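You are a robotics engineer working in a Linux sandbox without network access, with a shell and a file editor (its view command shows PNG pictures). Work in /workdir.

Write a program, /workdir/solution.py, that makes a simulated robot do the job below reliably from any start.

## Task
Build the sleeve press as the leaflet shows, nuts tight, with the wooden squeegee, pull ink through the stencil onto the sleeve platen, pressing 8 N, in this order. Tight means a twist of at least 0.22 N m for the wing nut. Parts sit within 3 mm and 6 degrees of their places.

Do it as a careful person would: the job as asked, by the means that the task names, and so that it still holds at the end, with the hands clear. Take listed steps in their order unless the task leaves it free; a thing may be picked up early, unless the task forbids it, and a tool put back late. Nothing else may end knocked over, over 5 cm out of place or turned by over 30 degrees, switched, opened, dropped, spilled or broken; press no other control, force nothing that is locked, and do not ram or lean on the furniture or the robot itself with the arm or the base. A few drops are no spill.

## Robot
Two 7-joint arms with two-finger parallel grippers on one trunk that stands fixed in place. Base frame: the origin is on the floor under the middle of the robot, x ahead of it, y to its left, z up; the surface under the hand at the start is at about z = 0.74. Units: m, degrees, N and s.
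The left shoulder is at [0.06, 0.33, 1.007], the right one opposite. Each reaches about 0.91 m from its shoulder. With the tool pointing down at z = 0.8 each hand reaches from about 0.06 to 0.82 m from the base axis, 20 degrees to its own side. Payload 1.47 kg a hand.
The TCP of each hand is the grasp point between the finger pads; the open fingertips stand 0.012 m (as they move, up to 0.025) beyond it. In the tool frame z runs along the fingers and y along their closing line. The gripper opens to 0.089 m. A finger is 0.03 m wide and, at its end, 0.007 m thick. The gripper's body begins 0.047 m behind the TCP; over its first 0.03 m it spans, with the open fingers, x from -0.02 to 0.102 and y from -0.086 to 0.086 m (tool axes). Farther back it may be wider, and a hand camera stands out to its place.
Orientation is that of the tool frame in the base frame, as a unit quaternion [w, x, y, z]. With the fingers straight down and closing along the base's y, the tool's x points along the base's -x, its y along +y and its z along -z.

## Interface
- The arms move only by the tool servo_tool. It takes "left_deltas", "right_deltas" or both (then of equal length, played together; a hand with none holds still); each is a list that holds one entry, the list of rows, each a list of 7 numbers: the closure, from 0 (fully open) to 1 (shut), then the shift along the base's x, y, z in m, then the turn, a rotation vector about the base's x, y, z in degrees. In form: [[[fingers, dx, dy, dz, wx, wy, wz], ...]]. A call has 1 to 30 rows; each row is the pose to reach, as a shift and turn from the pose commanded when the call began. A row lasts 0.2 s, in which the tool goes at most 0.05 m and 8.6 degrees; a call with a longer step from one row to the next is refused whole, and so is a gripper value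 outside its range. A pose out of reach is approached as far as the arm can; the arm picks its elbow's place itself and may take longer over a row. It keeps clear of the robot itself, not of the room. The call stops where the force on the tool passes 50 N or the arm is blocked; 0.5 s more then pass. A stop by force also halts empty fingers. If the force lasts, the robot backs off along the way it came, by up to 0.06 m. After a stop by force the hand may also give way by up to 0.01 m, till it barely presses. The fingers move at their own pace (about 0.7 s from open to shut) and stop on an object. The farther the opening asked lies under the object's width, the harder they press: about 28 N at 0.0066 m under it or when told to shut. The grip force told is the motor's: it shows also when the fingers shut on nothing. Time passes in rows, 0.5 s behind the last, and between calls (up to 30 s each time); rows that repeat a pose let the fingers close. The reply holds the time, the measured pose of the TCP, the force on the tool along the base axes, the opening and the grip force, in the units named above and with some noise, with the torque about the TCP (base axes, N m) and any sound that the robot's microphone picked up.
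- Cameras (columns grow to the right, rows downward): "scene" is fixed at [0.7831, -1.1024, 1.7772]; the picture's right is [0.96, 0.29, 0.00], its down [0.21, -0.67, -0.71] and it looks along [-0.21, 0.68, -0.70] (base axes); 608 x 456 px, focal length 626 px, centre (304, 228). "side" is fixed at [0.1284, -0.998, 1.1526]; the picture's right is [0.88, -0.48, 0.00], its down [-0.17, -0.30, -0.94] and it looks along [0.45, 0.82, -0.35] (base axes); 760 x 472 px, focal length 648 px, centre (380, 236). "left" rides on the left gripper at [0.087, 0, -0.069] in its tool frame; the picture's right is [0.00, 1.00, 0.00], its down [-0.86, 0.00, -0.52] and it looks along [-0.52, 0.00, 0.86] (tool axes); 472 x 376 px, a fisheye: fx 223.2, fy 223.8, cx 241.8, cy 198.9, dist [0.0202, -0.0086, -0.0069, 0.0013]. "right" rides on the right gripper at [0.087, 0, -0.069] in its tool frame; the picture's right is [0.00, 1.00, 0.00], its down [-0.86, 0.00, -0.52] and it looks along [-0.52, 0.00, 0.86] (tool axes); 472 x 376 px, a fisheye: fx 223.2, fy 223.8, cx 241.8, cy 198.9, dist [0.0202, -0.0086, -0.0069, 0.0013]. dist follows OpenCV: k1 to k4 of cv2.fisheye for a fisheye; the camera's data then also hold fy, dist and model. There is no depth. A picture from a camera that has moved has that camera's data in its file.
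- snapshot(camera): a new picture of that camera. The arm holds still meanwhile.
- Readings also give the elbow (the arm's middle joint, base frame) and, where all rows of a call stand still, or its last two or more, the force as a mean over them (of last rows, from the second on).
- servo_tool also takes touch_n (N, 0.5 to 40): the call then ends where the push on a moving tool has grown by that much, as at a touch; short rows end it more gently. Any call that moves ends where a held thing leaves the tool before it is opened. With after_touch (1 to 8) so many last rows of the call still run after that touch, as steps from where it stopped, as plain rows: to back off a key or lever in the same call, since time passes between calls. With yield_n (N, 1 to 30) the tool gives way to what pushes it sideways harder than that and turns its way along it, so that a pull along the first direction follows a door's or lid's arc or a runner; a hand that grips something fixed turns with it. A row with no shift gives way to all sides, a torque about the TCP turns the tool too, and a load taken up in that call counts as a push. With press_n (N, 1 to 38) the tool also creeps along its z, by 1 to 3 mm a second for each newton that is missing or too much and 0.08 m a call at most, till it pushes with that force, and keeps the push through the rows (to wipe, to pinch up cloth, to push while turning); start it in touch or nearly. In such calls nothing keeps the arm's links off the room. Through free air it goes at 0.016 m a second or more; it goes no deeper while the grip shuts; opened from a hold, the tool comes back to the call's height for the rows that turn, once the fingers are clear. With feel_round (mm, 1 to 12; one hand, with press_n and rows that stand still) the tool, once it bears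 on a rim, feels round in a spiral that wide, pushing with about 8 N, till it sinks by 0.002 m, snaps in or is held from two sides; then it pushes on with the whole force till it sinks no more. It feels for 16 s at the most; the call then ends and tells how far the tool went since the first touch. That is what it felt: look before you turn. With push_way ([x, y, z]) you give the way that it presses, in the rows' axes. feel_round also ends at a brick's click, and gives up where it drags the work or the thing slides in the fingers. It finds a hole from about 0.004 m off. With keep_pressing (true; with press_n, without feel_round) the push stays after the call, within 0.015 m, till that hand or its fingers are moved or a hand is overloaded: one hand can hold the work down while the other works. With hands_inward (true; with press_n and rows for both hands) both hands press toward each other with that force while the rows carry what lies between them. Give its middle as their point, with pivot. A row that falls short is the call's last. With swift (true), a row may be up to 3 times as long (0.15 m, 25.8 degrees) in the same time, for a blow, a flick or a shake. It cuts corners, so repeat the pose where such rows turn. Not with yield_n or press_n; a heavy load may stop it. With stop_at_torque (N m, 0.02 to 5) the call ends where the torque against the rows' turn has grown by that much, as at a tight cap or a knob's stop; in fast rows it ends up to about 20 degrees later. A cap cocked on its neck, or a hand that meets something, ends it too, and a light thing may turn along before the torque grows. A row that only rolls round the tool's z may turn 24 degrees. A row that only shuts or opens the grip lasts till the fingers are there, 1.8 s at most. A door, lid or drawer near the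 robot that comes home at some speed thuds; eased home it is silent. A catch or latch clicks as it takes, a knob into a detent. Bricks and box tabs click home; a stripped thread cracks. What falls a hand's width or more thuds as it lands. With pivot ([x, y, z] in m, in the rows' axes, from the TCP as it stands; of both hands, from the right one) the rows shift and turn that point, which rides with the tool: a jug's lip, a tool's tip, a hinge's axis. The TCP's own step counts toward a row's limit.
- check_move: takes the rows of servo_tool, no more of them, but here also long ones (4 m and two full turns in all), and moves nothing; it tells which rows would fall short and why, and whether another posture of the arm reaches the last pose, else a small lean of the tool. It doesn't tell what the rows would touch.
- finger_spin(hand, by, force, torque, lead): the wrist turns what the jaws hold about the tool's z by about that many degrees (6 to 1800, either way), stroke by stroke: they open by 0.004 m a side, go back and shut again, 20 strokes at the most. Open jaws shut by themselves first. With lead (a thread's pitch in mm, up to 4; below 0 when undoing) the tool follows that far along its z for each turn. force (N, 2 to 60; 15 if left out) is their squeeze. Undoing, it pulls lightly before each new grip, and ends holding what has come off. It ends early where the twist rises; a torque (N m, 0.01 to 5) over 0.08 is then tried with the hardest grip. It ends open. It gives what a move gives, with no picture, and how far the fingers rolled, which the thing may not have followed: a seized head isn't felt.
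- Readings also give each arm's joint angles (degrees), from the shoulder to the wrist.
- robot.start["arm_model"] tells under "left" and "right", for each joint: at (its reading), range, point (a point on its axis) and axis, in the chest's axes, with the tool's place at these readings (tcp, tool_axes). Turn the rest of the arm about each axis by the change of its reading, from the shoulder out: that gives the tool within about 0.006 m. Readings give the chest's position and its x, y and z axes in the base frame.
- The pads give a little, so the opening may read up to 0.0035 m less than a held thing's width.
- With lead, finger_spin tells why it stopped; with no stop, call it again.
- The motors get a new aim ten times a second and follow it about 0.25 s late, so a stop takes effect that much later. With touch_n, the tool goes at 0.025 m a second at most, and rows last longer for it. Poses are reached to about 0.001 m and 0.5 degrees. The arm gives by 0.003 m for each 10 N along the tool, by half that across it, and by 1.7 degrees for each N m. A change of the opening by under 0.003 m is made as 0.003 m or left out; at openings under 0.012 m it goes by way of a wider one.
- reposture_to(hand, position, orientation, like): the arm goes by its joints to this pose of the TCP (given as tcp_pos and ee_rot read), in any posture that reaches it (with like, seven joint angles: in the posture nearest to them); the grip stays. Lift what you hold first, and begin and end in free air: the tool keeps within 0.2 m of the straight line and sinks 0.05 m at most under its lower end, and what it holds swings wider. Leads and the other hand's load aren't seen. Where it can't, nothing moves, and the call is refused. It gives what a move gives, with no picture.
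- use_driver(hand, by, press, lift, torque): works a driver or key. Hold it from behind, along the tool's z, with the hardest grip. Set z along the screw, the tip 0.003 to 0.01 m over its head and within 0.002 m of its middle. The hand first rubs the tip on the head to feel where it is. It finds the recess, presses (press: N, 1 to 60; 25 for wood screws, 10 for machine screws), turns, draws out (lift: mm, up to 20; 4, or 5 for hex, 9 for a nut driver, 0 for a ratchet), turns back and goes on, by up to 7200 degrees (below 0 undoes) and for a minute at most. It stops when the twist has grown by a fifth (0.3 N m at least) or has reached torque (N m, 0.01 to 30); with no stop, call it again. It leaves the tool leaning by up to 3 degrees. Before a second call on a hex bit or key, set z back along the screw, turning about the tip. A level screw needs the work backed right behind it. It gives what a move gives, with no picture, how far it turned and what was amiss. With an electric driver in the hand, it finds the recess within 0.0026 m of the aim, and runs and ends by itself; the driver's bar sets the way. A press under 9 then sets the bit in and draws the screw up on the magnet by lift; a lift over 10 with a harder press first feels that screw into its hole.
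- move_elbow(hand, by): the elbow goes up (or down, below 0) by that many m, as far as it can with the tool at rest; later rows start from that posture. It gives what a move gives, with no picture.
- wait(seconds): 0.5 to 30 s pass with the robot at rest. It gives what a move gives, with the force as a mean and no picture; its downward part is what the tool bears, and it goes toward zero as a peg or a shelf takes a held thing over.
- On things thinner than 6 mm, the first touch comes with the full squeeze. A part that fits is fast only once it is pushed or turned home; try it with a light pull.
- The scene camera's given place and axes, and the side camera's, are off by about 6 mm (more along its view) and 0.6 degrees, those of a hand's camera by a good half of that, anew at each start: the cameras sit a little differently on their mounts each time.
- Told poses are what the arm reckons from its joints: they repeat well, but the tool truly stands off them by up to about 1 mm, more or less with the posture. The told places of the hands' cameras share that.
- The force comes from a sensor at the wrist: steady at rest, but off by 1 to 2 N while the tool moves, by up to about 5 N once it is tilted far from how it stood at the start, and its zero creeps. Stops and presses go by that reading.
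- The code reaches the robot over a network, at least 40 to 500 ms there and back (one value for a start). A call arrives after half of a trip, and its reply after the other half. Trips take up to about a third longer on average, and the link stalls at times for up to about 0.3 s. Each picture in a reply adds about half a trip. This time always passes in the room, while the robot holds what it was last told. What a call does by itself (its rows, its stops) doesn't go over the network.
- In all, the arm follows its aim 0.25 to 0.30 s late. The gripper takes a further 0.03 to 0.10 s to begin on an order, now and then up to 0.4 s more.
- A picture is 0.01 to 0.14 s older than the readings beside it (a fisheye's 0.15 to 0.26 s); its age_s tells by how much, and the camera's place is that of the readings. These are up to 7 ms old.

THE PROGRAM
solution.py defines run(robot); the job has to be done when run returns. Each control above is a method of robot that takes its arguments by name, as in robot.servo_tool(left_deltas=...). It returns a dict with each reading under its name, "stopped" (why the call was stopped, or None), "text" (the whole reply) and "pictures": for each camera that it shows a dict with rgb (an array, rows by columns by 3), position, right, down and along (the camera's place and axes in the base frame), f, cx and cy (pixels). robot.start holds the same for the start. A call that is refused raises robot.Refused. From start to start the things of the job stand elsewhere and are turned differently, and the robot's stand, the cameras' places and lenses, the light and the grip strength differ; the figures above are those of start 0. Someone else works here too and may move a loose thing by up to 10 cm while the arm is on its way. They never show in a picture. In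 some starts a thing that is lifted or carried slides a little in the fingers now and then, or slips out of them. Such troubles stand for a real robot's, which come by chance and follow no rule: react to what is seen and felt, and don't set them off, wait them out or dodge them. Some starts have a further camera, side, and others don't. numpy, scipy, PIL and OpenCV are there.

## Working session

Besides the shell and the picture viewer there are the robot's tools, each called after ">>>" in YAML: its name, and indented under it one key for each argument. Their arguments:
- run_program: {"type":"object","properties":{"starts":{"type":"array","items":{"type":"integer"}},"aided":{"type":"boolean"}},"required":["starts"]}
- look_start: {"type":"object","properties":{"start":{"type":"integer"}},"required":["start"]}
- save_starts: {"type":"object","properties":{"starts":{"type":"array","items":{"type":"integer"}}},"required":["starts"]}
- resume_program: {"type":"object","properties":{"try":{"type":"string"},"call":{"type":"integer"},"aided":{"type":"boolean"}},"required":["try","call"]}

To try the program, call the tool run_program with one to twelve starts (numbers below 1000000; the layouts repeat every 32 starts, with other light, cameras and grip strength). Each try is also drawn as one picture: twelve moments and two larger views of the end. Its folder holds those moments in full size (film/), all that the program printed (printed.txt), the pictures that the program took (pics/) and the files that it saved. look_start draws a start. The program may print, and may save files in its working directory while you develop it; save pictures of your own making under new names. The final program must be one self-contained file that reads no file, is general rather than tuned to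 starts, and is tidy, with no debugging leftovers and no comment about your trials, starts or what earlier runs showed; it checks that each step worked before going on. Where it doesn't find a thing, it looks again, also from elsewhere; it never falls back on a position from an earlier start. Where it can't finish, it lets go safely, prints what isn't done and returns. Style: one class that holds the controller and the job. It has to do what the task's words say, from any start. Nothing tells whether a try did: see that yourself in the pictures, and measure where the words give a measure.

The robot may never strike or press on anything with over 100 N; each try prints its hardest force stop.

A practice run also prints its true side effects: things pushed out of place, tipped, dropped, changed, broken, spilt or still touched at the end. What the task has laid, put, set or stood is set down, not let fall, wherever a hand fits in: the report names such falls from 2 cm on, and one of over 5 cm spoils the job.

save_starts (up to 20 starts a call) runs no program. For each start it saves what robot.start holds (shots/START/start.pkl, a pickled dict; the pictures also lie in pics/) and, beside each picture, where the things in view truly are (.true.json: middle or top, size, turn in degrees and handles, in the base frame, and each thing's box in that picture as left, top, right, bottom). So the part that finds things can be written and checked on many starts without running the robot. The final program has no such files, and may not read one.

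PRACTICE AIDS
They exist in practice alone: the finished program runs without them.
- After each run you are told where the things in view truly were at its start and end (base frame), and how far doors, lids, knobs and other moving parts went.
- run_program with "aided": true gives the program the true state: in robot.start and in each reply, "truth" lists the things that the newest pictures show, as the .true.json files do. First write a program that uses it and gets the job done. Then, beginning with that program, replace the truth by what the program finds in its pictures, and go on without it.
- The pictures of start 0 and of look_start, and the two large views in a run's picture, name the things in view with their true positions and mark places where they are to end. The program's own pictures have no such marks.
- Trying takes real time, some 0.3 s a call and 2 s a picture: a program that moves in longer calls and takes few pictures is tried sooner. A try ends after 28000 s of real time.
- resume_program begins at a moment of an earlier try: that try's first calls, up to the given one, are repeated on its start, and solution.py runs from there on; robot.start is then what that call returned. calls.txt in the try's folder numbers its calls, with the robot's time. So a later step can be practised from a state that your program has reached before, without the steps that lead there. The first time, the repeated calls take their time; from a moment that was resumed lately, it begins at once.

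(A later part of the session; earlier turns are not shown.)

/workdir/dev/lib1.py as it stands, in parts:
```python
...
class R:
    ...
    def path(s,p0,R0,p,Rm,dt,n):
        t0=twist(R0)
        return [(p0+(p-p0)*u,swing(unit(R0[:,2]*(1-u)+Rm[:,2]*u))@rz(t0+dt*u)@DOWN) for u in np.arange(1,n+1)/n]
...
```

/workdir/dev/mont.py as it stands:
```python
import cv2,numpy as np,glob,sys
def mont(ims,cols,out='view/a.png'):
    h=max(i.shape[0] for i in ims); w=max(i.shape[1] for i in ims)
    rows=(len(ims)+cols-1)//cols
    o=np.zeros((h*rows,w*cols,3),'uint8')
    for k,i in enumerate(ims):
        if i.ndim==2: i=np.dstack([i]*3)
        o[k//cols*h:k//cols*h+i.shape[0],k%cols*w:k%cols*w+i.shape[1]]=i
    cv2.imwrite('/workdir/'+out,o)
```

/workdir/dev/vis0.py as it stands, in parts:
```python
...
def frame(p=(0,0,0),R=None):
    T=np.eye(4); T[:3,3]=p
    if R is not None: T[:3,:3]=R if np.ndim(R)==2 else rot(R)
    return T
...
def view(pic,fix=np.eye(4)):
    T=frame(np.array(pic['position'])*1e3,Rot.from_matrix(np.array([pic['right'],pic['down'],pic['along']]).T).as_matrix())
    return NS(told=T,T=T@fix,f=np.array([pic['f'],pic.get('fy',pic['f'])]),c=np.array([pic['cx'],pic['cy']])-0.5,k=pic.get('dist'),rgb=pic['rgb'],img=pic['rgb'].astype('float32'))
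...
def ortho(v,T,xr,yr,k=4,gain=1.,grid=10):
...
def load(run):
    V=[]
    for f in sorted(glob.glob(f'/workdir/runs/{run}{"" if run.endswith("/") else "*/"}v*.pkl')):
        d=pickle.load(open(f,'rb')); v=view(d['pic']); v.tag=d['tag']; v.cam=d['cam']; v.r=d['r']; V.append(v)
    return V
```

>>> run_program:
  starts: [201,208,218,223,229,235,238,243,247,251,280,285]
  aided: true

```text
start 201: the program ran to its end; ended at 202 s after 136 calls; force stops 0; side effects: none; picture: runs/022_start201/film.png
truly, at the start (base frame, m): rail spacer middle [0.375, -0.327, 0.761], turned 94.0 degrees; rail washer middle [0.581, -0.305, 0.762], turned -90.0 degrees; rail spacer middle [0.406, -0.13, 0.761], turned -76.0 degrees; rail washer middle [0.581, -0.361, 0.762], turned -90.0 degrees; register rail middle [0.646, -0.245, 0.762], turned -90.0 degrees; platen riser middle [0.489, -0.247, 0.761], turned -110.0 degrees; sleeve platen middle [0.521, -0.148, 0.758], turned -90.0 degrees; sleeve screen middle [0.565, 0.415, 0.769], turned -90.0 degrees; wing nut middle [0.419, -0.342, 0.76], turned 111.0 degrees; screen pad middle [0.359, 0.041, 0.767], turned -166.0 degrees; wing nut middle [0.387, -0.266, 0.76], turned 29.0 degrees; screen pad middle [0.504, 0.242, 0.767], turned 147.0 degrees; register fork middle [0.4, 0.393, 0.76], turned -143.0 degrees; wooden squeegee middle [0.363, 0.289, 0.789], turned -140.0 degrees; press base middle [0.521, 0.06, 0.783], turned -90.0 degrees; press board middle [0.521, 0.06, 0.755], turned -90.0 degrees
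truly, at the end (base frame, m): rail spacer middle [0.375, -0.327, 0.761], turned 94.0 degrees; rail washer middle [0.581, -0.305, 0.762], turned -90.0 degrees; rail spacer middle [0.406, -0.13, 0.761], turned -76.0 degrees; rail washer middle [0.581, -0.361, 0.762], turned -90.0 degrees; register rail middle [0.646, -0.245, 0.762], turned -90.0 degrees; platen riser middle [0.489, -0.247, 0.761], turned -110.0 degrees; sleeve platen middle [0.521, -0.148, 0.758], turned -90.0 degrees; sleeve screen middle [0.565, 0.415, 0.769], turned -90.0 degrees; wing nut middle [0.42, -0.344, 0.76], turned 111.0 degrees; screen pad middle [0.359, 0.038, 0.767], turned -78.0 degrees; wing nut middle [0.385, -0.268, 0.76], turned 29.0 degrees; screen pad middle [0.503, 0.241, 0.767], turned -124.0 degrees; register fork middle [0.4, 0.393, 0.76], turned -143.0 degrees; wooden squeegee middle [0.363, 0.289, 0.789], turned -140.0 degrees; red t-shirt middle [0.56, -0.637, 0.766], its own corners (two of the hem, then the upper outer ends) [[0.553, -0.655, 0.741], [0.611, -0.621, 0.741], [0.647, -0.599, 0.745], [0.487, -0.703, 0.741]], the middle of its top edge [0.675, -0.636, 0.741], 24% lying open
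0 []

start 208: the program ran to its end; ended at 167 s after 135 calls; force stops 0; side effects: none; picture: runs/022_start208/film.png
truly, at the start (base frame, m): rail spacer middle [0.472, -0.088, 0.761], turned -100.0 degrees; rail washer middle [0.581, -0.255, 0.762], turned -90.0 degrees; rail spacer middle [0.579, -0.195, 0.761], turned 58.0 degrees; rail washer middle [0.581, -0.311, 0.762], turned -90.0 degrees; register rail middle [0.646, -0.195, 0.762], turned -90.0 degrees; platen riser middle [0.503, -0.258, 0.761], turned 150.0 degrees; sleeve platen middle [0.347, 0.131, 0.755], turned 0.0 degrees; sleeve screen middle [0.565, 0.465, 0.769], turned -90.0 degrees; wing nut middle [0.361, -0.121, 0.76], turned -24.0 degrees; screen pad middle [0.408, 0.553, 0.767], turned 15.0 degrees; wing nut middle [0.422, -0.315, 0.76], turned -19.0 degrees; screen pad middle [0.356, 0.384, 0.767], turned -53.0 degrees; register fork middle [0.365, 0.453, 0.76], turned 20.0 degrees; wooden squeegee middle [0.484, 0.332, 0.789], turned -20.0 degrees; press base middle [0.521, 0.11, 0.783], turned -90.0 degrees; press board middle [0.521, 0.11, 0.755], turned -90.0 degrees
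truly, at the end (base frame, m): rail spacer middle [0.472, -0.088, 0.761], turned -100.0 degrees; rail washer middle [0.581, -0.255, 0.762], turned -90.0 degrees; rail spacer middle [0.579, -0.195, 0.761], turned 58.0 degrees; rail washer middle [0.581, -0.311, 0.762], turned -90.0 degrees; register rail middle [0.646, -0.195, 0.762], turned -90.0 degrees; platen riser middle [0.503, -0.258, 0.761], turned 150.0 degrees; sleeve platen middle [0.347, 0.131, 0.755], turned 0.0 degrees; sleeve screen middle [0.565, 0.465, 0.769], turned -90.0 degrees; wing nut middle [0.363, -0.122, 0.76], turned -24.0 degrees; screen pad middle [0.409, 0.555, 0.767], turned 55.0 degrees; wing nut middle [0.424, -0.316, 0.76], turned -19.0 degrees; screen pad middle [0.358, 0.382, 0.767], turned -58.0 degrees; register fork middle [0.365, 0.453, 0.76], turned 20.0 degrees; wooden squeegee middle [0.484, 0.332, 0.789], turned -20.0 degrees; red t-shirt middle [0.56, -0.587, 0.766], its own corners (two of the hem, then the upper outer ends) [[0.553, -0.605, 0.741], [0.611, -0.571, 0.741], [0.647, -0.549, 0.745], [0.487, -0.653, 0.741]], the middle of its top edge [0.675, -0.586, 0.741], 24% lying open
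0 []

start 218: the program ran to its end; ended at 181 s after 136 calls; force stops 0; side effects: none; picture: runs/022_start218/film.png
truly, at the start (base frame, m): rail spacer middle [0.495, -0.432, 0.761], turned 110.0 degrees; rail washer middle [0.631, -0.355, 0.762], turned -90.0 degrees; rail spacer middle [0.451, -0.434, 0.761], turned -95.0 degrees; rail washer middle [0.631, -0.411, 0.762], turned -90.0 degrees; register rail middle [0.696, -0.295, 0.762], turned -90.0 degrees; platen riser middle [0.571, -0.287, 0.761], turned -90.0 degrees; sleeve platen middle [0.536, -0.214, 0.758], turned 90.0 degrees; sleeve screen middle [0.615, 0.365, 0.769], turned -90.0 degrees; wing nut middle [0.566, -0.437, 0.76], turned 24.0 degrees; screen pad middle [0.519, 0.261, 0.767], turned -14.0 degrees; wing nut middle [0.547, -0.376, 0.76], turned -15.0 degrees; screen pad middle [0.429, 0.307, 0.767], turned -138.0 degrees; register fork middle [0.416, 0.367, 0.76], turned -99.0 degrees; wooden squeegee middle [0.522, 0.467, 0.777], turned -1.0 degrees; press base middle [0.571, 0.01, 0.783], turned -90.0 degrees; press board middle [0.571, 0.01, 0.755], turned -90.0 degrees
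truly, at the end (base frame, m): rail spacer middle [0.495, -0.432, 0.761], turned 110.0 degrees; rail washer middle [0.631, -0.355, 0.762], turned -90.0 degrees; rail spacer middle [0.451, -0.434, 0.761], turned -95.0 degrees; rail washer middle [0.631, -0.411, 0.762], turned -90.0 degrees; register rail middle [0.696, -0.295, 0.762], turned -90.0 degrees; platen riser middle [0.571, -0.287, 0.761], turned -90.0 degrees; sleeve platen middle [0.536, -0.214, 0.758], turned 90.0 degrees; sleeve screen middle [0.615, 0.365, 0.769], turned -90.0 degrees; wing nut middle [0.563, -0.438, 0.759], turned 25.0 degrees; screen pad middle [0.518, 0.258, 0.767], turned -104.0 degrees; wing nut middle [0.545, -0.376, 0.76], turned -16.0 degrees; screen pad middle [0.428, 0.307, 0.767], turned 132.0 degrees; register fork middle [0.416, 0.367, 0.76], turned -99.0 degrees; wooden squeegee middle [0.522, 0.467, 0.777], turned -1.0 degrees
0 []

start 223: the program ran to its end; ended at 177 s after 135 calls; force stops 0; side effects: none; picture: runs/022_start223/film.png
truly, at the start (base frame, m): rail spacer middle [0.347, -0.192, 0.761], turned 75.0 degrees; rail washer middle [0.531, -0.305, 0.762], turned -90.0 degrees; rail spacer middle [0.462, -0.288, 0.761], turned 30.0 degrees; rail washer middle [0.531, -0.361, 0.762], turned -90.0 degrees; register rail middle [0.596, -0.245, 0.762], turned -90.0 degrees; platen riser middle [0.438, -0.384, 0.761], turned 101.0 degrees; sleeve platen middle [0.471, -0.148, 0.758], turned -90.0 degrees; sleeve screen middle [0.515, 0.415, 0.769], turned -90.0 degrees; wing nut middle [0.423, -0.232, 0.76], turned 5.0 degrees; screen pad middle [0.291, 0.449, 0.755], turned -176.0 degrees; wing nut middle [0.333, -0.297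, 0.76], turned -114.0 degrees; screen pad middle [0.402, 0.229, 0.767], turned 73.0 degrees; register fork middle [0.413, 0.304, 0.76], turned 177.0 degrees; wooden squeegee middle [0.326, 0.395, 0.789], turned -8.0 degrees; press base middle [0.471, 0.06, 0.783], turned -90.0 degrees; press board middle [0.471, 0.06, 0.755], turned -90.0 degrees
truly, at the end (base frame, m): rail spacer middle [0.347, -0.192, 0.761], turned 75.0 degrees; rail washer middle [0.531, -0.305, 0.762], turned -90.0 degrees; rail spacer middle [0.462, -0.288, 0.761], turned 30.0 degrees; rail washer middle [0.531, -0.361, 0.762], turned -90.0 degrees; register rail middle [0.596, -0.245, 0.762], turned -90.0 degrees; platen riser middle [0.438, -0.384, 0.761], turned 101.0 degrees; sleeve platen middle [0.471, -0.148, 0.758], turned -90.0 degrees; sleeve screen middle [0.515, 0.415, 0.769], turned -90.0 degrees; wing nut middle [0.42, -0.233, 0.76], turned 5.0 degrees; screen pad middle [0.291, 0.449, 0.755], turned -176.0 degrees; wing nut middle [0.332, -0.299, 0.76], turned -114.0 degrees; screen pad middle [0.401, 0.229, 0.767], turned 162.0 degrees; register fork middle [0.413, 0.304, 0.76], turned 177.0 degrees; wooden squeegee middle [0.326, 0.395, 0.789], turned -8.0 degrees; red t-shirt middle [0.51, -0.637, 0.766], its own corners (two of the hem, then the upper outer ends) [[0.503, -0.655, 0.741], [0.561, -0.621, 0.741], [0.597, -0.599, 0.745], [0.437, -0.703, 0.741]], the middle of its top edge [0.625, -0.636, 0.741], 24% lying open
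1 [('right', None, array([ 230., -249.,  826.]), [-25.8, -56.5, 22.9, 181.2, 23.2, 55.2, -33.4])]

start 229: the program ran to its end; ended at 229 s after 136 calls; force stops 0; side effects: none; picture: runs/022_start229/film.png
truly, at the start (base frame, m): rail spacer middle [0.59, -0.42, 0.761], turned 124.0 degrees; rail washer middle [0.631, -0.405, 0.762], turned -90.0 degrees; rail spacer middle [0.409, -0.33, 0.761], turned -76.0 degrees; rail washer middle [0.631, -0.461, 0.762], turned -90.0 degrees; register rail middle [0.696, -0.345, 0.762], turned -90.0 degrees; platen riser middle [0.571, -0.337, 0.761], turned -90.0 degrees; sleeve platen middle [0.571, -0.248, 0.758], turned -90.0 degrees; sleeve screen middle [0.615, 0.315, 0.769], turned -90.0 degrees; wing nut middle [0.41, -0.389, 0.76], turned 139.0 degrees; screen pad middle [0.427, 0.133, 0.767], turned -19.0 degrees; wing nut middle [0.492, -0.487, 0.76], turned 150.0 degrees; screen pad middle [0.405, 0.357, 0.767], turned -64.0 degrees; register fork middle [0.403, 0.237, 0.758], turned -165.0 degrees; wooden squeegee middle [0.536, 0.145, 0.789], turned 148.0 degrees; press base middle [0.571, -0.04, 0.783], turned -90.0 degrees; press board middle [0.571, -0.04, 0.755], turned -90.0 degrees
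truly, at the end (base frame, m): rail spacer middle [0.59, -0.42, 0.761], turned 124.0 degrees; rail washer middle [0.631, -0.405, 0.762], turned -90.0 degrees; rail spacer middle [0.409, -0.33, 0.761], turned -76.0 degrees; rail washer middle [0.631, -0.461, 0.762], turned -90.0 degrees; register rail middle [0.696, -0.345, 0.762], turned -90.0 degrees; platen riser middle [0.571, -0.337, 0.761], turned -90.0 degrees; sleeve platen middle [0.571, -0.248, 0.758], turned -90.0 degrees; sleeve screen middle [0.615, 0.315, 0.769], turned -90.0 degrees; wing nut middle [0.41, -0.389, 0.76], turned 139.0 degrees; screen pad middle [0.427, 0.133, 0.767], turned -19.0 degrees; wing nut middle [0.492, -0.487, 0.76], turned 150.0 degrees; screen pad middle [0.404, 0.357, 0.767], turned -67.0 degrees; register fork middle [0.403, 0.237, 0.758], turned -165.0 degrees; wooden squeegee middle [0.536, 0.145, 0.789], turned 148.0 degrees
0 []

start 235: the program ran to its end; ended at 186 s after 136 calls; force stops 0; side effects: none; picture: runs/022_start235/film.png
truly, at the start (base frame, m): rail spacer middle [0.67, -0.306, 0.749], turned 86.0 degrees; rail washer middle [0.531, -0.305, 0.762], turned -90.0 degrees; rail spacer middle [0.314, -0.004, 0.761], turned 89.0 degrees; rail washer middle [0.531, -0.361, 0.762], turned -90.0 degrees; register rail middle [0.596, -0.245, 0.762], turned -90.0 degrees; platen riser middle [0.502, -0.26, 0.761], turned 88.0 degrees; sleeve platen middle [0.471, -0.148, 0.758], turned -90.0 degrees; sleeve screen middle [0.515, 0.415, 0.769], turned -90.0 degrees; wing nut middle [0.417, -0.333, 0.76], turned 85.0 degrees; screen pad middle [0.306, 0.393, 0.767], turned -107.0 degrees; wing nut middle [0.379, -0.299,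 0.76], turned 105.0 degrees; screen pad middle [0.428, 0.3, 0.767], turned 145.0 degrees; register fork middle [0.441, 0.233, 0.76], turned 18.0 degrees; wooden squeegee middle [0.31, 0.249, 0.789], turned -53.0 degrees; press base middle [0.471, 0.06, 0.783], turned -90.0 degrees; press board middle [0.471, 0.06, 0.755], turned -90.0 degrees
truly, at the end (base frame, m): rail spacer middle [0.67, -0.306, 0.749], turned 86.0 degrees; rail washer middle [0.531, -0.305, 0.762], turned -90.0 degrees; rail spacer middle [0.314, -0.004, 0.761], turned 89.0 degrees; rail washer middle [0.531, -0.361, 0.762], turned -90.0 degrees; register rail middle [0.596, -0.245, 0.762], turned -90.0 degrees; platen riser middle [0.502, -0.26, 0.761], turned 88.0 degrees; sleeve platen middle [0.471, -0.148, 0.758], turned -90.0 degrees; sleeve screen middle [0.515, 0.415, 0.769], turned -90.0 degrees; wing nut middle [0.416, -0.335, 0.76], turned 85.0 degrees; screen pad middle [0.308, 0.391, 0.767], turned -37.0 degrees; wing nut middle [0.38, -0.301, 0.76], turned 105.0 degrees; screen pad middle [0.427, 0.299, 0.767], turned -125.0 degrees; register fork middle [0.441, 0.233, 0.76], turned 18.0 degrees; wooden squeegee middle [0.31, 0.249, 0.789], turned -53.0 degrees; red t-shirt middle [0.51, -0.637, 0.766], its own corners (two of the hem, then the upper outer ends) [[0.503, -0.655, 0.741], [0.561, -0.621, 0.741], [0.597, -0.599, 0.745], [0.437, -0.703, 0.741]], the middle of its top edge [0.625, -0.636, 0.741], 24% lying open
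0 []

start 238: the program ran to its end; ended at 158 s after 136 calls; force stops 0; side effects: none; picture: runs/022_start238/film.png
truly, at the start (base frame, m): rail spacer middle [0.587, -0.268, 0.761], turned 126.0 degrees; rail washer middle [0.631, -0.255, 0.762], turned -90.0 degrees; rail spacer middle [0.455, -0.205, 0.761], turned -179.0 degrees; rail washer middle [0.631, -0.311, 0.762], turned -90.0 degrees; register rail middle [0.696, -0.195, 0.762], turned -90.0 degrees; platen riser middle [0.512, -0.208, 0.761], turned -10.0 degrees; sleeve platen middle [0.571, -0.098, 0.758], turned -90.0 degrees; sleeve screen middle [0.615, 0.465, 0.769], turned -90.0 degrees; wing nut middle [0.441, -0.318, 0.76], turned 28.0 degrees; screen pad middle [0.463, 0.477, 0.767], turned 117.0 degrees; wing nut middle [0.397, -0.189, 0.75], turned 3.0 degrees; screen pad middle [0.515, 0.307, 0.767], turned 145.0 degrees; register fork middle [0.461, 0.412, 0.76], turned -127.0 degrees; wooden squeegee middle [0.611, 0.32, 0.789], turned -90.0 degrees; press base middle [0.571, 0.11, 0.783], turned -90.0 degrees; press board middle [0.571, 0.11, 0.755], turned -90.0 degrees
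truly, at the end (base frame, m): rail spacer middle [0.587, -0.268, 0.761], turned 126.0 degrees; rail washer middle [0.631, -0.255, 0.762], turned -90.0 degrees; rail spacer middle [0.455, -0.205, 0.761], turned -179.0 degrees; rail washer middle [0.631, -0.311, 0.762], turned -90.0 degrees; register rail middle [0.696, -0.195, 0.762], turned -90.0 degrees; platen riser middle [0.512, -0.208, 0.761], turned -10.0 degrees; sleeve platen middle [0.571, -0.098, 0.758], turned -90.0 degrees; sleeve screen middle [0.615, 0.465, 0.769], turned -90.0 degrees; wing nut middle [0.443, -0.317, 0.76], turned 28.0 degrees; screen pad middle [0.465, 0.479, 0.767], turned 46.0 degrees; wing nut middle [0.397, -0.189, 0.75], turned 3.0 degrees; screen pad middle [0.515, 0.308, 0.767], turned 59.0 degrees; register fork middle [0.461, 0.412, 0.76], turned -127.0 degrees; wooden squeegee middle [0.611, 0.32, 0.789], turned -90.0 degrees; red t-shirt middle [0.61, -0.587, 0.766], its own corners (two of the hem, then the upper outer ends) [[0.603, -0.605, 0.741], [0.661, -0.571, 0.741], [0.697, -0.549, 0.745], [0.537, -0.653, 0.741]], the middle of its top edge [0.725, -0.586, 0.741], 24% lying open
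0 []

start 243: the program ran to its end; ended at 170 s after 136 calls; force stops 0; side effects: none; picture: runs/022_start243/film.png
truly, at the start (base frame, m): rail spacer middle [0.538, -0.307, 0.761], turned -86.0 degrees; rail washer middle [0.681, -0.355, 0.762], turned -90.0 degrees; rail spacer middle [0.485, -0.356, 0.761], turned 146.0 degrees; rail washer middle [0.681, -0.411, 0.762], turned -90.0 degrees; register rail middle [0.845, -0.292, 0.759], turned 160.0 degrees; platen riser middle [0.621, -0.287, 0.761], turned -90.0 degrees; sleeve platen middle [0.5, -0.198, 0.758], turned 90.0 degrees; sleeve screen middle [0.665, 0.365, 0.769], turned -90.0 degrees; wing nut middle [0.451, -0.429, 0.75], turned 57.0 degrees; screen pad middle [0.509, 0.373, 0.767], turned -68.0 degrees; wing nut middle [0.579, -0.452, 0.749], turned -31.0 degrees; screen pad middle [0.455, 0.407, 0.767], turned 176.0 degrees; register fork middle [0.58, 0.217, 0.76], turned -73.0 degrees; wooden squeegee middle [0.661, 0.22, 0.789], turned -90.0 degrees; press base middle [0.621, 0.01, 0.783], turned -90.0 degrees; press board middle [0.621, 0.01, 0.755], turned -90.0 degrees
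truly, at the end (base frame, m): rail spacer middle [0.538, -0.307, 0.761], turned -86.0 degrees; rail washer middle [0.681, -0.355, 0.762], turned -90.0 degrees; rail spacer middle [0.485, -0.356, 0.761], turned 146.0 degrees; rail washer middle [0.681, -0.411, 0.762], turned -90.0 degrees; register rail middle [0.845, -0.292, 0.759], turned 160.0 degrees; platen riser middle [0.621, -0.287, 0.761], turned -90.0 degrees; sleeve platen middle [0.5, -0.198, 0.758], turned 90.0 degrees; sleeve screen middle [0.665, 0.365, 0.769], turned -90.0 degrees; wing nut middle [0.451, -0.429, 0.75], turned 57.0 degrees; screen pad middle [0.512, 0.373, 0.767], turned 5.0 degrees; wing nut middle [0.579, -0.452, 0.749], turned -31.0 degrees; screen pad middle [0.454, 0.41, 0.767], turned 99.0 degrees; register fork middle [0.58, 0.217, 0.76], turned -73.0 degrees; wooden squeegee middle [0.661, 0.22, 0.789], turned -90.0 degrees
1 [('right', None, array([ 823., -293.,  880.]), [7.7, 69.2, -8.0, 23.3, 7.3, 87.8, 1.9])]

start 247: the program ran to its end; ended at 180 s after 136 calls; force stops 0; side effects: none; picture: runs/022_start247/film.png
truly, at the start (base frame, m): rail spacer middle [0.382, -0.129, 0.749], turned 87.0 degrees; rail washer middle [0.631, -0.305, 0.762], turned -90.0 degrees; rail spacer middle [0.435, -0.305, 0.761], turned 166.0 degrees; rail washer middle [0.631, -0.361, 0.762], turned -90.0 degrees; register rail middle [0.786, -0.256, 0.759], turned -2.0 degrees; platen riser middle [0.571, -0.237, 0.761], turned -90.0 degrees; sleeve platen middle [0.571, -0.148, 0.758], turned -90.0 degrees; sleeve screen middle [0.615, 0.415, 0.769], turned -90.0 degrees; wing nut middle [0.528, -0.384, 0.76], turned 0.0 degrees; screen pad middle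 [0.464, 0.417, 0.767], turned -63.0 degrees; wing nut middle [0.451, -0.397, 0.749], turned -139.0 degrees; screen pad middle [0.409, 0.344, 0.767], turned 97.0 degrees; register fork middle [0.568, 0.276, 0.76], turned -111.0 degrees; wooden squeegee middle [0.44, 0.507, 0.789], turned -20.0 degrees; press base middle [0.571, 0.06, 0.783], turned -90.0 degrees; press board middle [0.571, 0.06, 0.755], turned -90.0 degrees
truly, at the end (base frame, m): rail spacer middle [0.382, -0.129, 0.749], turned 87.0 degrees; rail washer middle [0.631, -0.305, 0.762], turned -90.0 degrees; rail spacer middle [0.435, -0.305, 0.761], turned 166.0 degrees; rail washer middle [0.631, -0.361, 0.762], turned -90.0 degrees; register rail middle [0.786, -0.256, 0.759], turned -2.0 degrees; platen riser middle [0.571, -0.237, 0.761], turned -90.0 degrees; sleeve platen middle [0.571, -0.148, 0.758], turned -90.0 degrees; sleeve screen middle [0.615, 0.415, 0.769], turned -90.0 degrees; wing nut middle [0.531, -0.384, 0.76], turned 0.0 degrees; screen pad middle [0.467, 0.416, 0.767], turned -13.0 degrees; wing nut middle [0.451, -0.397, 0.749], turned -139.0 degrees; screen pad middle [0.409, 0.347, 0.767], turned 82.0 degrees; register fork middle [0.568, 0.276, 0.76], turned -111.0 degrees; wooden squeegee middle [0.44, 0.507, 0.789], turned -20.0 degrees
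0 []

start 251: the program ran to its end; ended at 162 s after 136 calls; force stops 0; side effects: none; picture: runs/022_start251/film.png
truly, at the start (base frame, m): rail spacer middle [0.273, -0.287, 0.761], turned -152.0 degrees; rail washer middle [0.481, -0.455, 0.762], turned -90.0 degrees; rail spacer middle [0.246, -0.357, 0.749], turned -90.0 degrees; rail washer middle [0.481, -0.511, 0.762], turned -90.0 degrees; register rail middle [0.64, -0.411, 0.759], turned 149.0 degrees; platen riser middle [0.414, -0.331, 0.761], turned 94.0 degrees; sleeve platen middle [0.267, -0.517, 0.758], turned 7.0 degrees; sleeve screen middle [0.465, 0.265, 0.769], turned -90.0 degrees; wing nut middle [0.424, -0.527, 0.76], turned 140.0 degrees; screen pad middle [0.312, 0.342, 0.767], turned -107.0 degrees; wing nut middle [0.472, -0.281, 0.76], turned 18.0 degrees; screen pad middle [0.28, 0.085, 0.767], turned 78.0 degrees; register fork middle [0.257, 0.222, 0.758], turned 165.0 degrees; wooden squeegee middle [0.384, 0.127, 0.789], turned 24.0 degrees; press base middle [0.421, -0.09, 0.783], turned -90.0 degrees; press board middle [0.421, -0.09, 0.755], turned -90.0 degrees
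truly, at the end (base frame, m): rail spacer middle [0.273, -0.287, 0.761], turned -152.0 degrees; rail washer middle [0.481, -0.455, 0.762], turned -90.0 degrees; rail spacer middle [0.246, -0.357, 0.749], turned -90.0 degrees; rail washer middle [0.481, -0.511, 0.762], turned -90.0 degrees; register rail middle [0.64, -0.411, 0.759], turned 149.0 degrees; platen riser middle [0.414, -0.331, 0.761], turned 94.0 degrees; sleeve platen middle [0.267, -0.517, 0.758], turned 7.0 degrees; sleeve screen middle [0.465, 0.265, 0.769], turned -90.0 degrees; wing nut middle [0.425, -0.528, 0.76], turned 140.0 degrees; screen pad middle [0.314, 0.341, 0.767], turned -25.0 degrees; wing nut middle [0.469, -0.282, 0.76], turned 18.0 degrees; screen pad middle [0.279, 0.085, 0.767], turned 170.0 degrees; register fork middle [0.256, 0.222, 0.758], turned 165.0 degrees; wooden squeegee middle [0.384, 0.127, 0.789], turned 24.0 degrees
5 [('right', None, array([ 190., -365.,  827.]), [35.8, -115.3, -65.6, 181.3, -65.0, 114.5, 25.9])]

start 280: the program ran to its end; ended at 167 s after 136 calls; force stops 0; side effects: none; picture: runs/022_start280/film.png
truly, at the start (base frame, m): rail spacer middle [0.581, -0.462, 0.749], turned 179.0 degrees; rail washer middle [0.631, -0.355, 0.762], turned -90.0 degrees; rail spacer middle [0.483, -0.417, 0.761], turned -22.0 degrees; rail washer middle [0.631, -0.411, 0.762], turned -90.0 degrees; register rail middle [0.696, -0.295, 0.762], turned -90.0 degrees; platen riser middle [0.431, -0.304, 0.761], turned 0.0 degrees; sleeve platen middle [0.571, -0.198, 0.758], turned -90.0 degrees; sleeve screen middle [0.615, 0.365, 0.769], turned -90.0 degrees; wing nut middle [0.411, -0.399, 0.76], turned -73.0 degrees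; screen pad middle [0.371, -0.05, 0.755], turned -148.0 degrees; wing nut middle [0.579, -0.283, 0.76], turned 36.0 degrees; screen pad middle [0.384, 0.293, 0.761], turned 160.0 degrees; register fork middle [0.407, 0.457, 0.757], turned -15.0 degrees; wooden squeegee middle [0.557, 0.221, 0.789], turned 53.0 degrees; press base middle [0.571, 0.01, 0.783], turned -90.0 degrees; press board middle [0.571, 0.01, 0.755], turned -90.0 degrees
truly, at the end (base frame, m): rail spacer middle [0.581, -0.462, 0.749], turned 179.0 degrees; rail washer middle [0.631, -0.355, 0.762], turned -90.0 degrees; rail spacer middle [0.483, -0.417, 0.761], turned -22.0 degrees; rail washer middle [0.631, -0.411, 0.762], turned -90.0 degrees; register rail middle [0.696, -0.295, 0.762], turned -90.0 degrees; platen riser middle [0.431, -0.304, 0.761], turned 0.0 degrees; sleeve platen middle [0.571, -0.198, 0.758], turned -90.0 degrees; sleeve screen middle [0.615, 0.365, 0.769], turned -90.0 degrees; wing nut middle [0.41, -0.396, 0.76], turned -73.0 degrees; screen pad middle [0.371, -0.05, 0.755], turned -148.0 degrees; wing nut middle [0.576, -0.284, 0.76], turned 36.0 degrees; screen pad middle [0.384, 0.293, 0.761], turned 160.0 degrees; register fork middle [0.407, 0.457, 0.757], turned -15.0 degrees; wooden squeegee middle [0.557, 0.221, 0.789], turned 53.0 degrees
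0 []

start 285: the program ran to its end; ended at 163 s after 136 calls; force stops 0; side effects: none; picture: runs/022_start285/film.png
truly, at the start (base frame, m): rail spacer middle [0.271, -0.141, 0.761], turned 71.0 degrees; rail washer middle [0.481, -0.305, 0.762], turned -90.0 degrees; rail spacer middle [0.425, -0.371, 0.761], turned -8.0 degrees; rail washer middle [0.481, -0.361, 0.762], turned -90.0 degrees; register rail middle [0.631, -0.267, 0.759], turned -145.0 degrees; platen riser middle [0.35, -0.322, 0.761], turned 22.0 degrees; sleeve platen middle [0.421, -0.148, 0.758], turned -90.0 degrees; sleeve screen middle [0.465, 0.415, 0.769], turned -90.0 degrees; wing nut middle [0.275, -0.397, 0.75], turned 130.0 degrees; screen pad middle [0.408, 0.28, 0.767], turned 8.0 degrees; wing nut middle [0.336, -0.218, 0.76], turned -55.0 degrees; screen pad middle [0.355, 0.298, 0.767], turned -2.0 degrees; register fork middle [0.323, 0.407, 0.76], turned -70.0 degrees; wooden squeegee middle [0.26, 0.252, 0.789], turned -155.0 degrees; press base middle [0.421, 0.06, 0.783], turned -90.0 degrees; press board middle [0.421, 0.06, 0.755], turned -90.0 degrees
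truly, at the end (base frame, m): rail spacer middle [0.271, -0.141, 0.761], turned 71.0 degrees; rail washer middle [0.481, -0.305, 0.762], turned -90.0 degrees; rail spacer middle [0.425, -0.371, 0.761], turned -8.0 degrees; rail washer middle [0.481, -0.361, 0.762], turned -90.0 degrees; register rail middle [0.631, -0.267, 0.759], turned -145.0 degrees; platen riser middle [0.35, -0.322, 0.761], turned 22.0 degrees; sleeve platen middle [0.421, -0.148, 0.758], turned -90.0 degrees; sleeve screen middle [0.465, 0.415, 0.769], turned -90.0 degrees; wing nut middle [0.275, -0.397, 0.75], turned 130.0 degrees; screen pad middle [0.408, 0.277, 0.767], turned -82.0 degrees; wing nut middle [0.337, -0.221, 0.76], turned -55.0 degrees; screen pad middle [0.355, 0.297, 0.767], turned -92.0 degrees; register fork middle [0.323, 0.407, 0.76], turned -70.0 degrees; wooden squeegee middle [0.26, 0.252, 0.789], turned -155.0 degrees; red t-shirt middle [0.46, -0.637, 0.766], its own corners (two of the hem, then the upper outer ends) [[0.452, -0.655, 0.741], [0.511, -0.621, 0.741], [0.547, -0.599, 0.745], [0.387, -0.703, 0.741]], the middle of its top edge [0.575, -0.637, 0.741], 24% lying open
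3 [('right', None, array([ 165., -425.,  816.]), [12.2, -115.4, -71.2, 180.9, -70.6, 115.2, 29.5])]
```

```bash
cd /workdir
cat > dev/data.py <<'E'
import sys,glob,pickle,os; sys.path.insert(0,'/workdir/dev')
import numpy as np,cv2
from mont import mont
RUNS=sorted(glob.glob('/workdir/runs/022_*'))+sorted(glob.glob('/workdir/runs/021_*'))
def log(r):
    L=pickle.load(open(r+'/log.pkl','rb'))
    return [l for l in L if '021_' not in r or l['cam']!='left']
def basepos(L):
    for l in L:
        for t in l['r']['truth']:
            if t['name']=='press base': return np.array([*t['centre'][:2],0.77])*1e3
E
cat > dev/t8.py <<'E'
from data import *
from vis0 import *
ims=[]
for r in RUNS[:12]:
    L=log(r); b=basepos(L); S=[l for l in L if l['tag']=='survey']
    ims.append(ortho(view(S[1]['pic']),frame(b-[0,0,12]),(-250,250),(-500,-120),k=0.75,grid=0))
mont(ims,4)
E
cd dev && python3 t8.py
```

```text
(no output)
```

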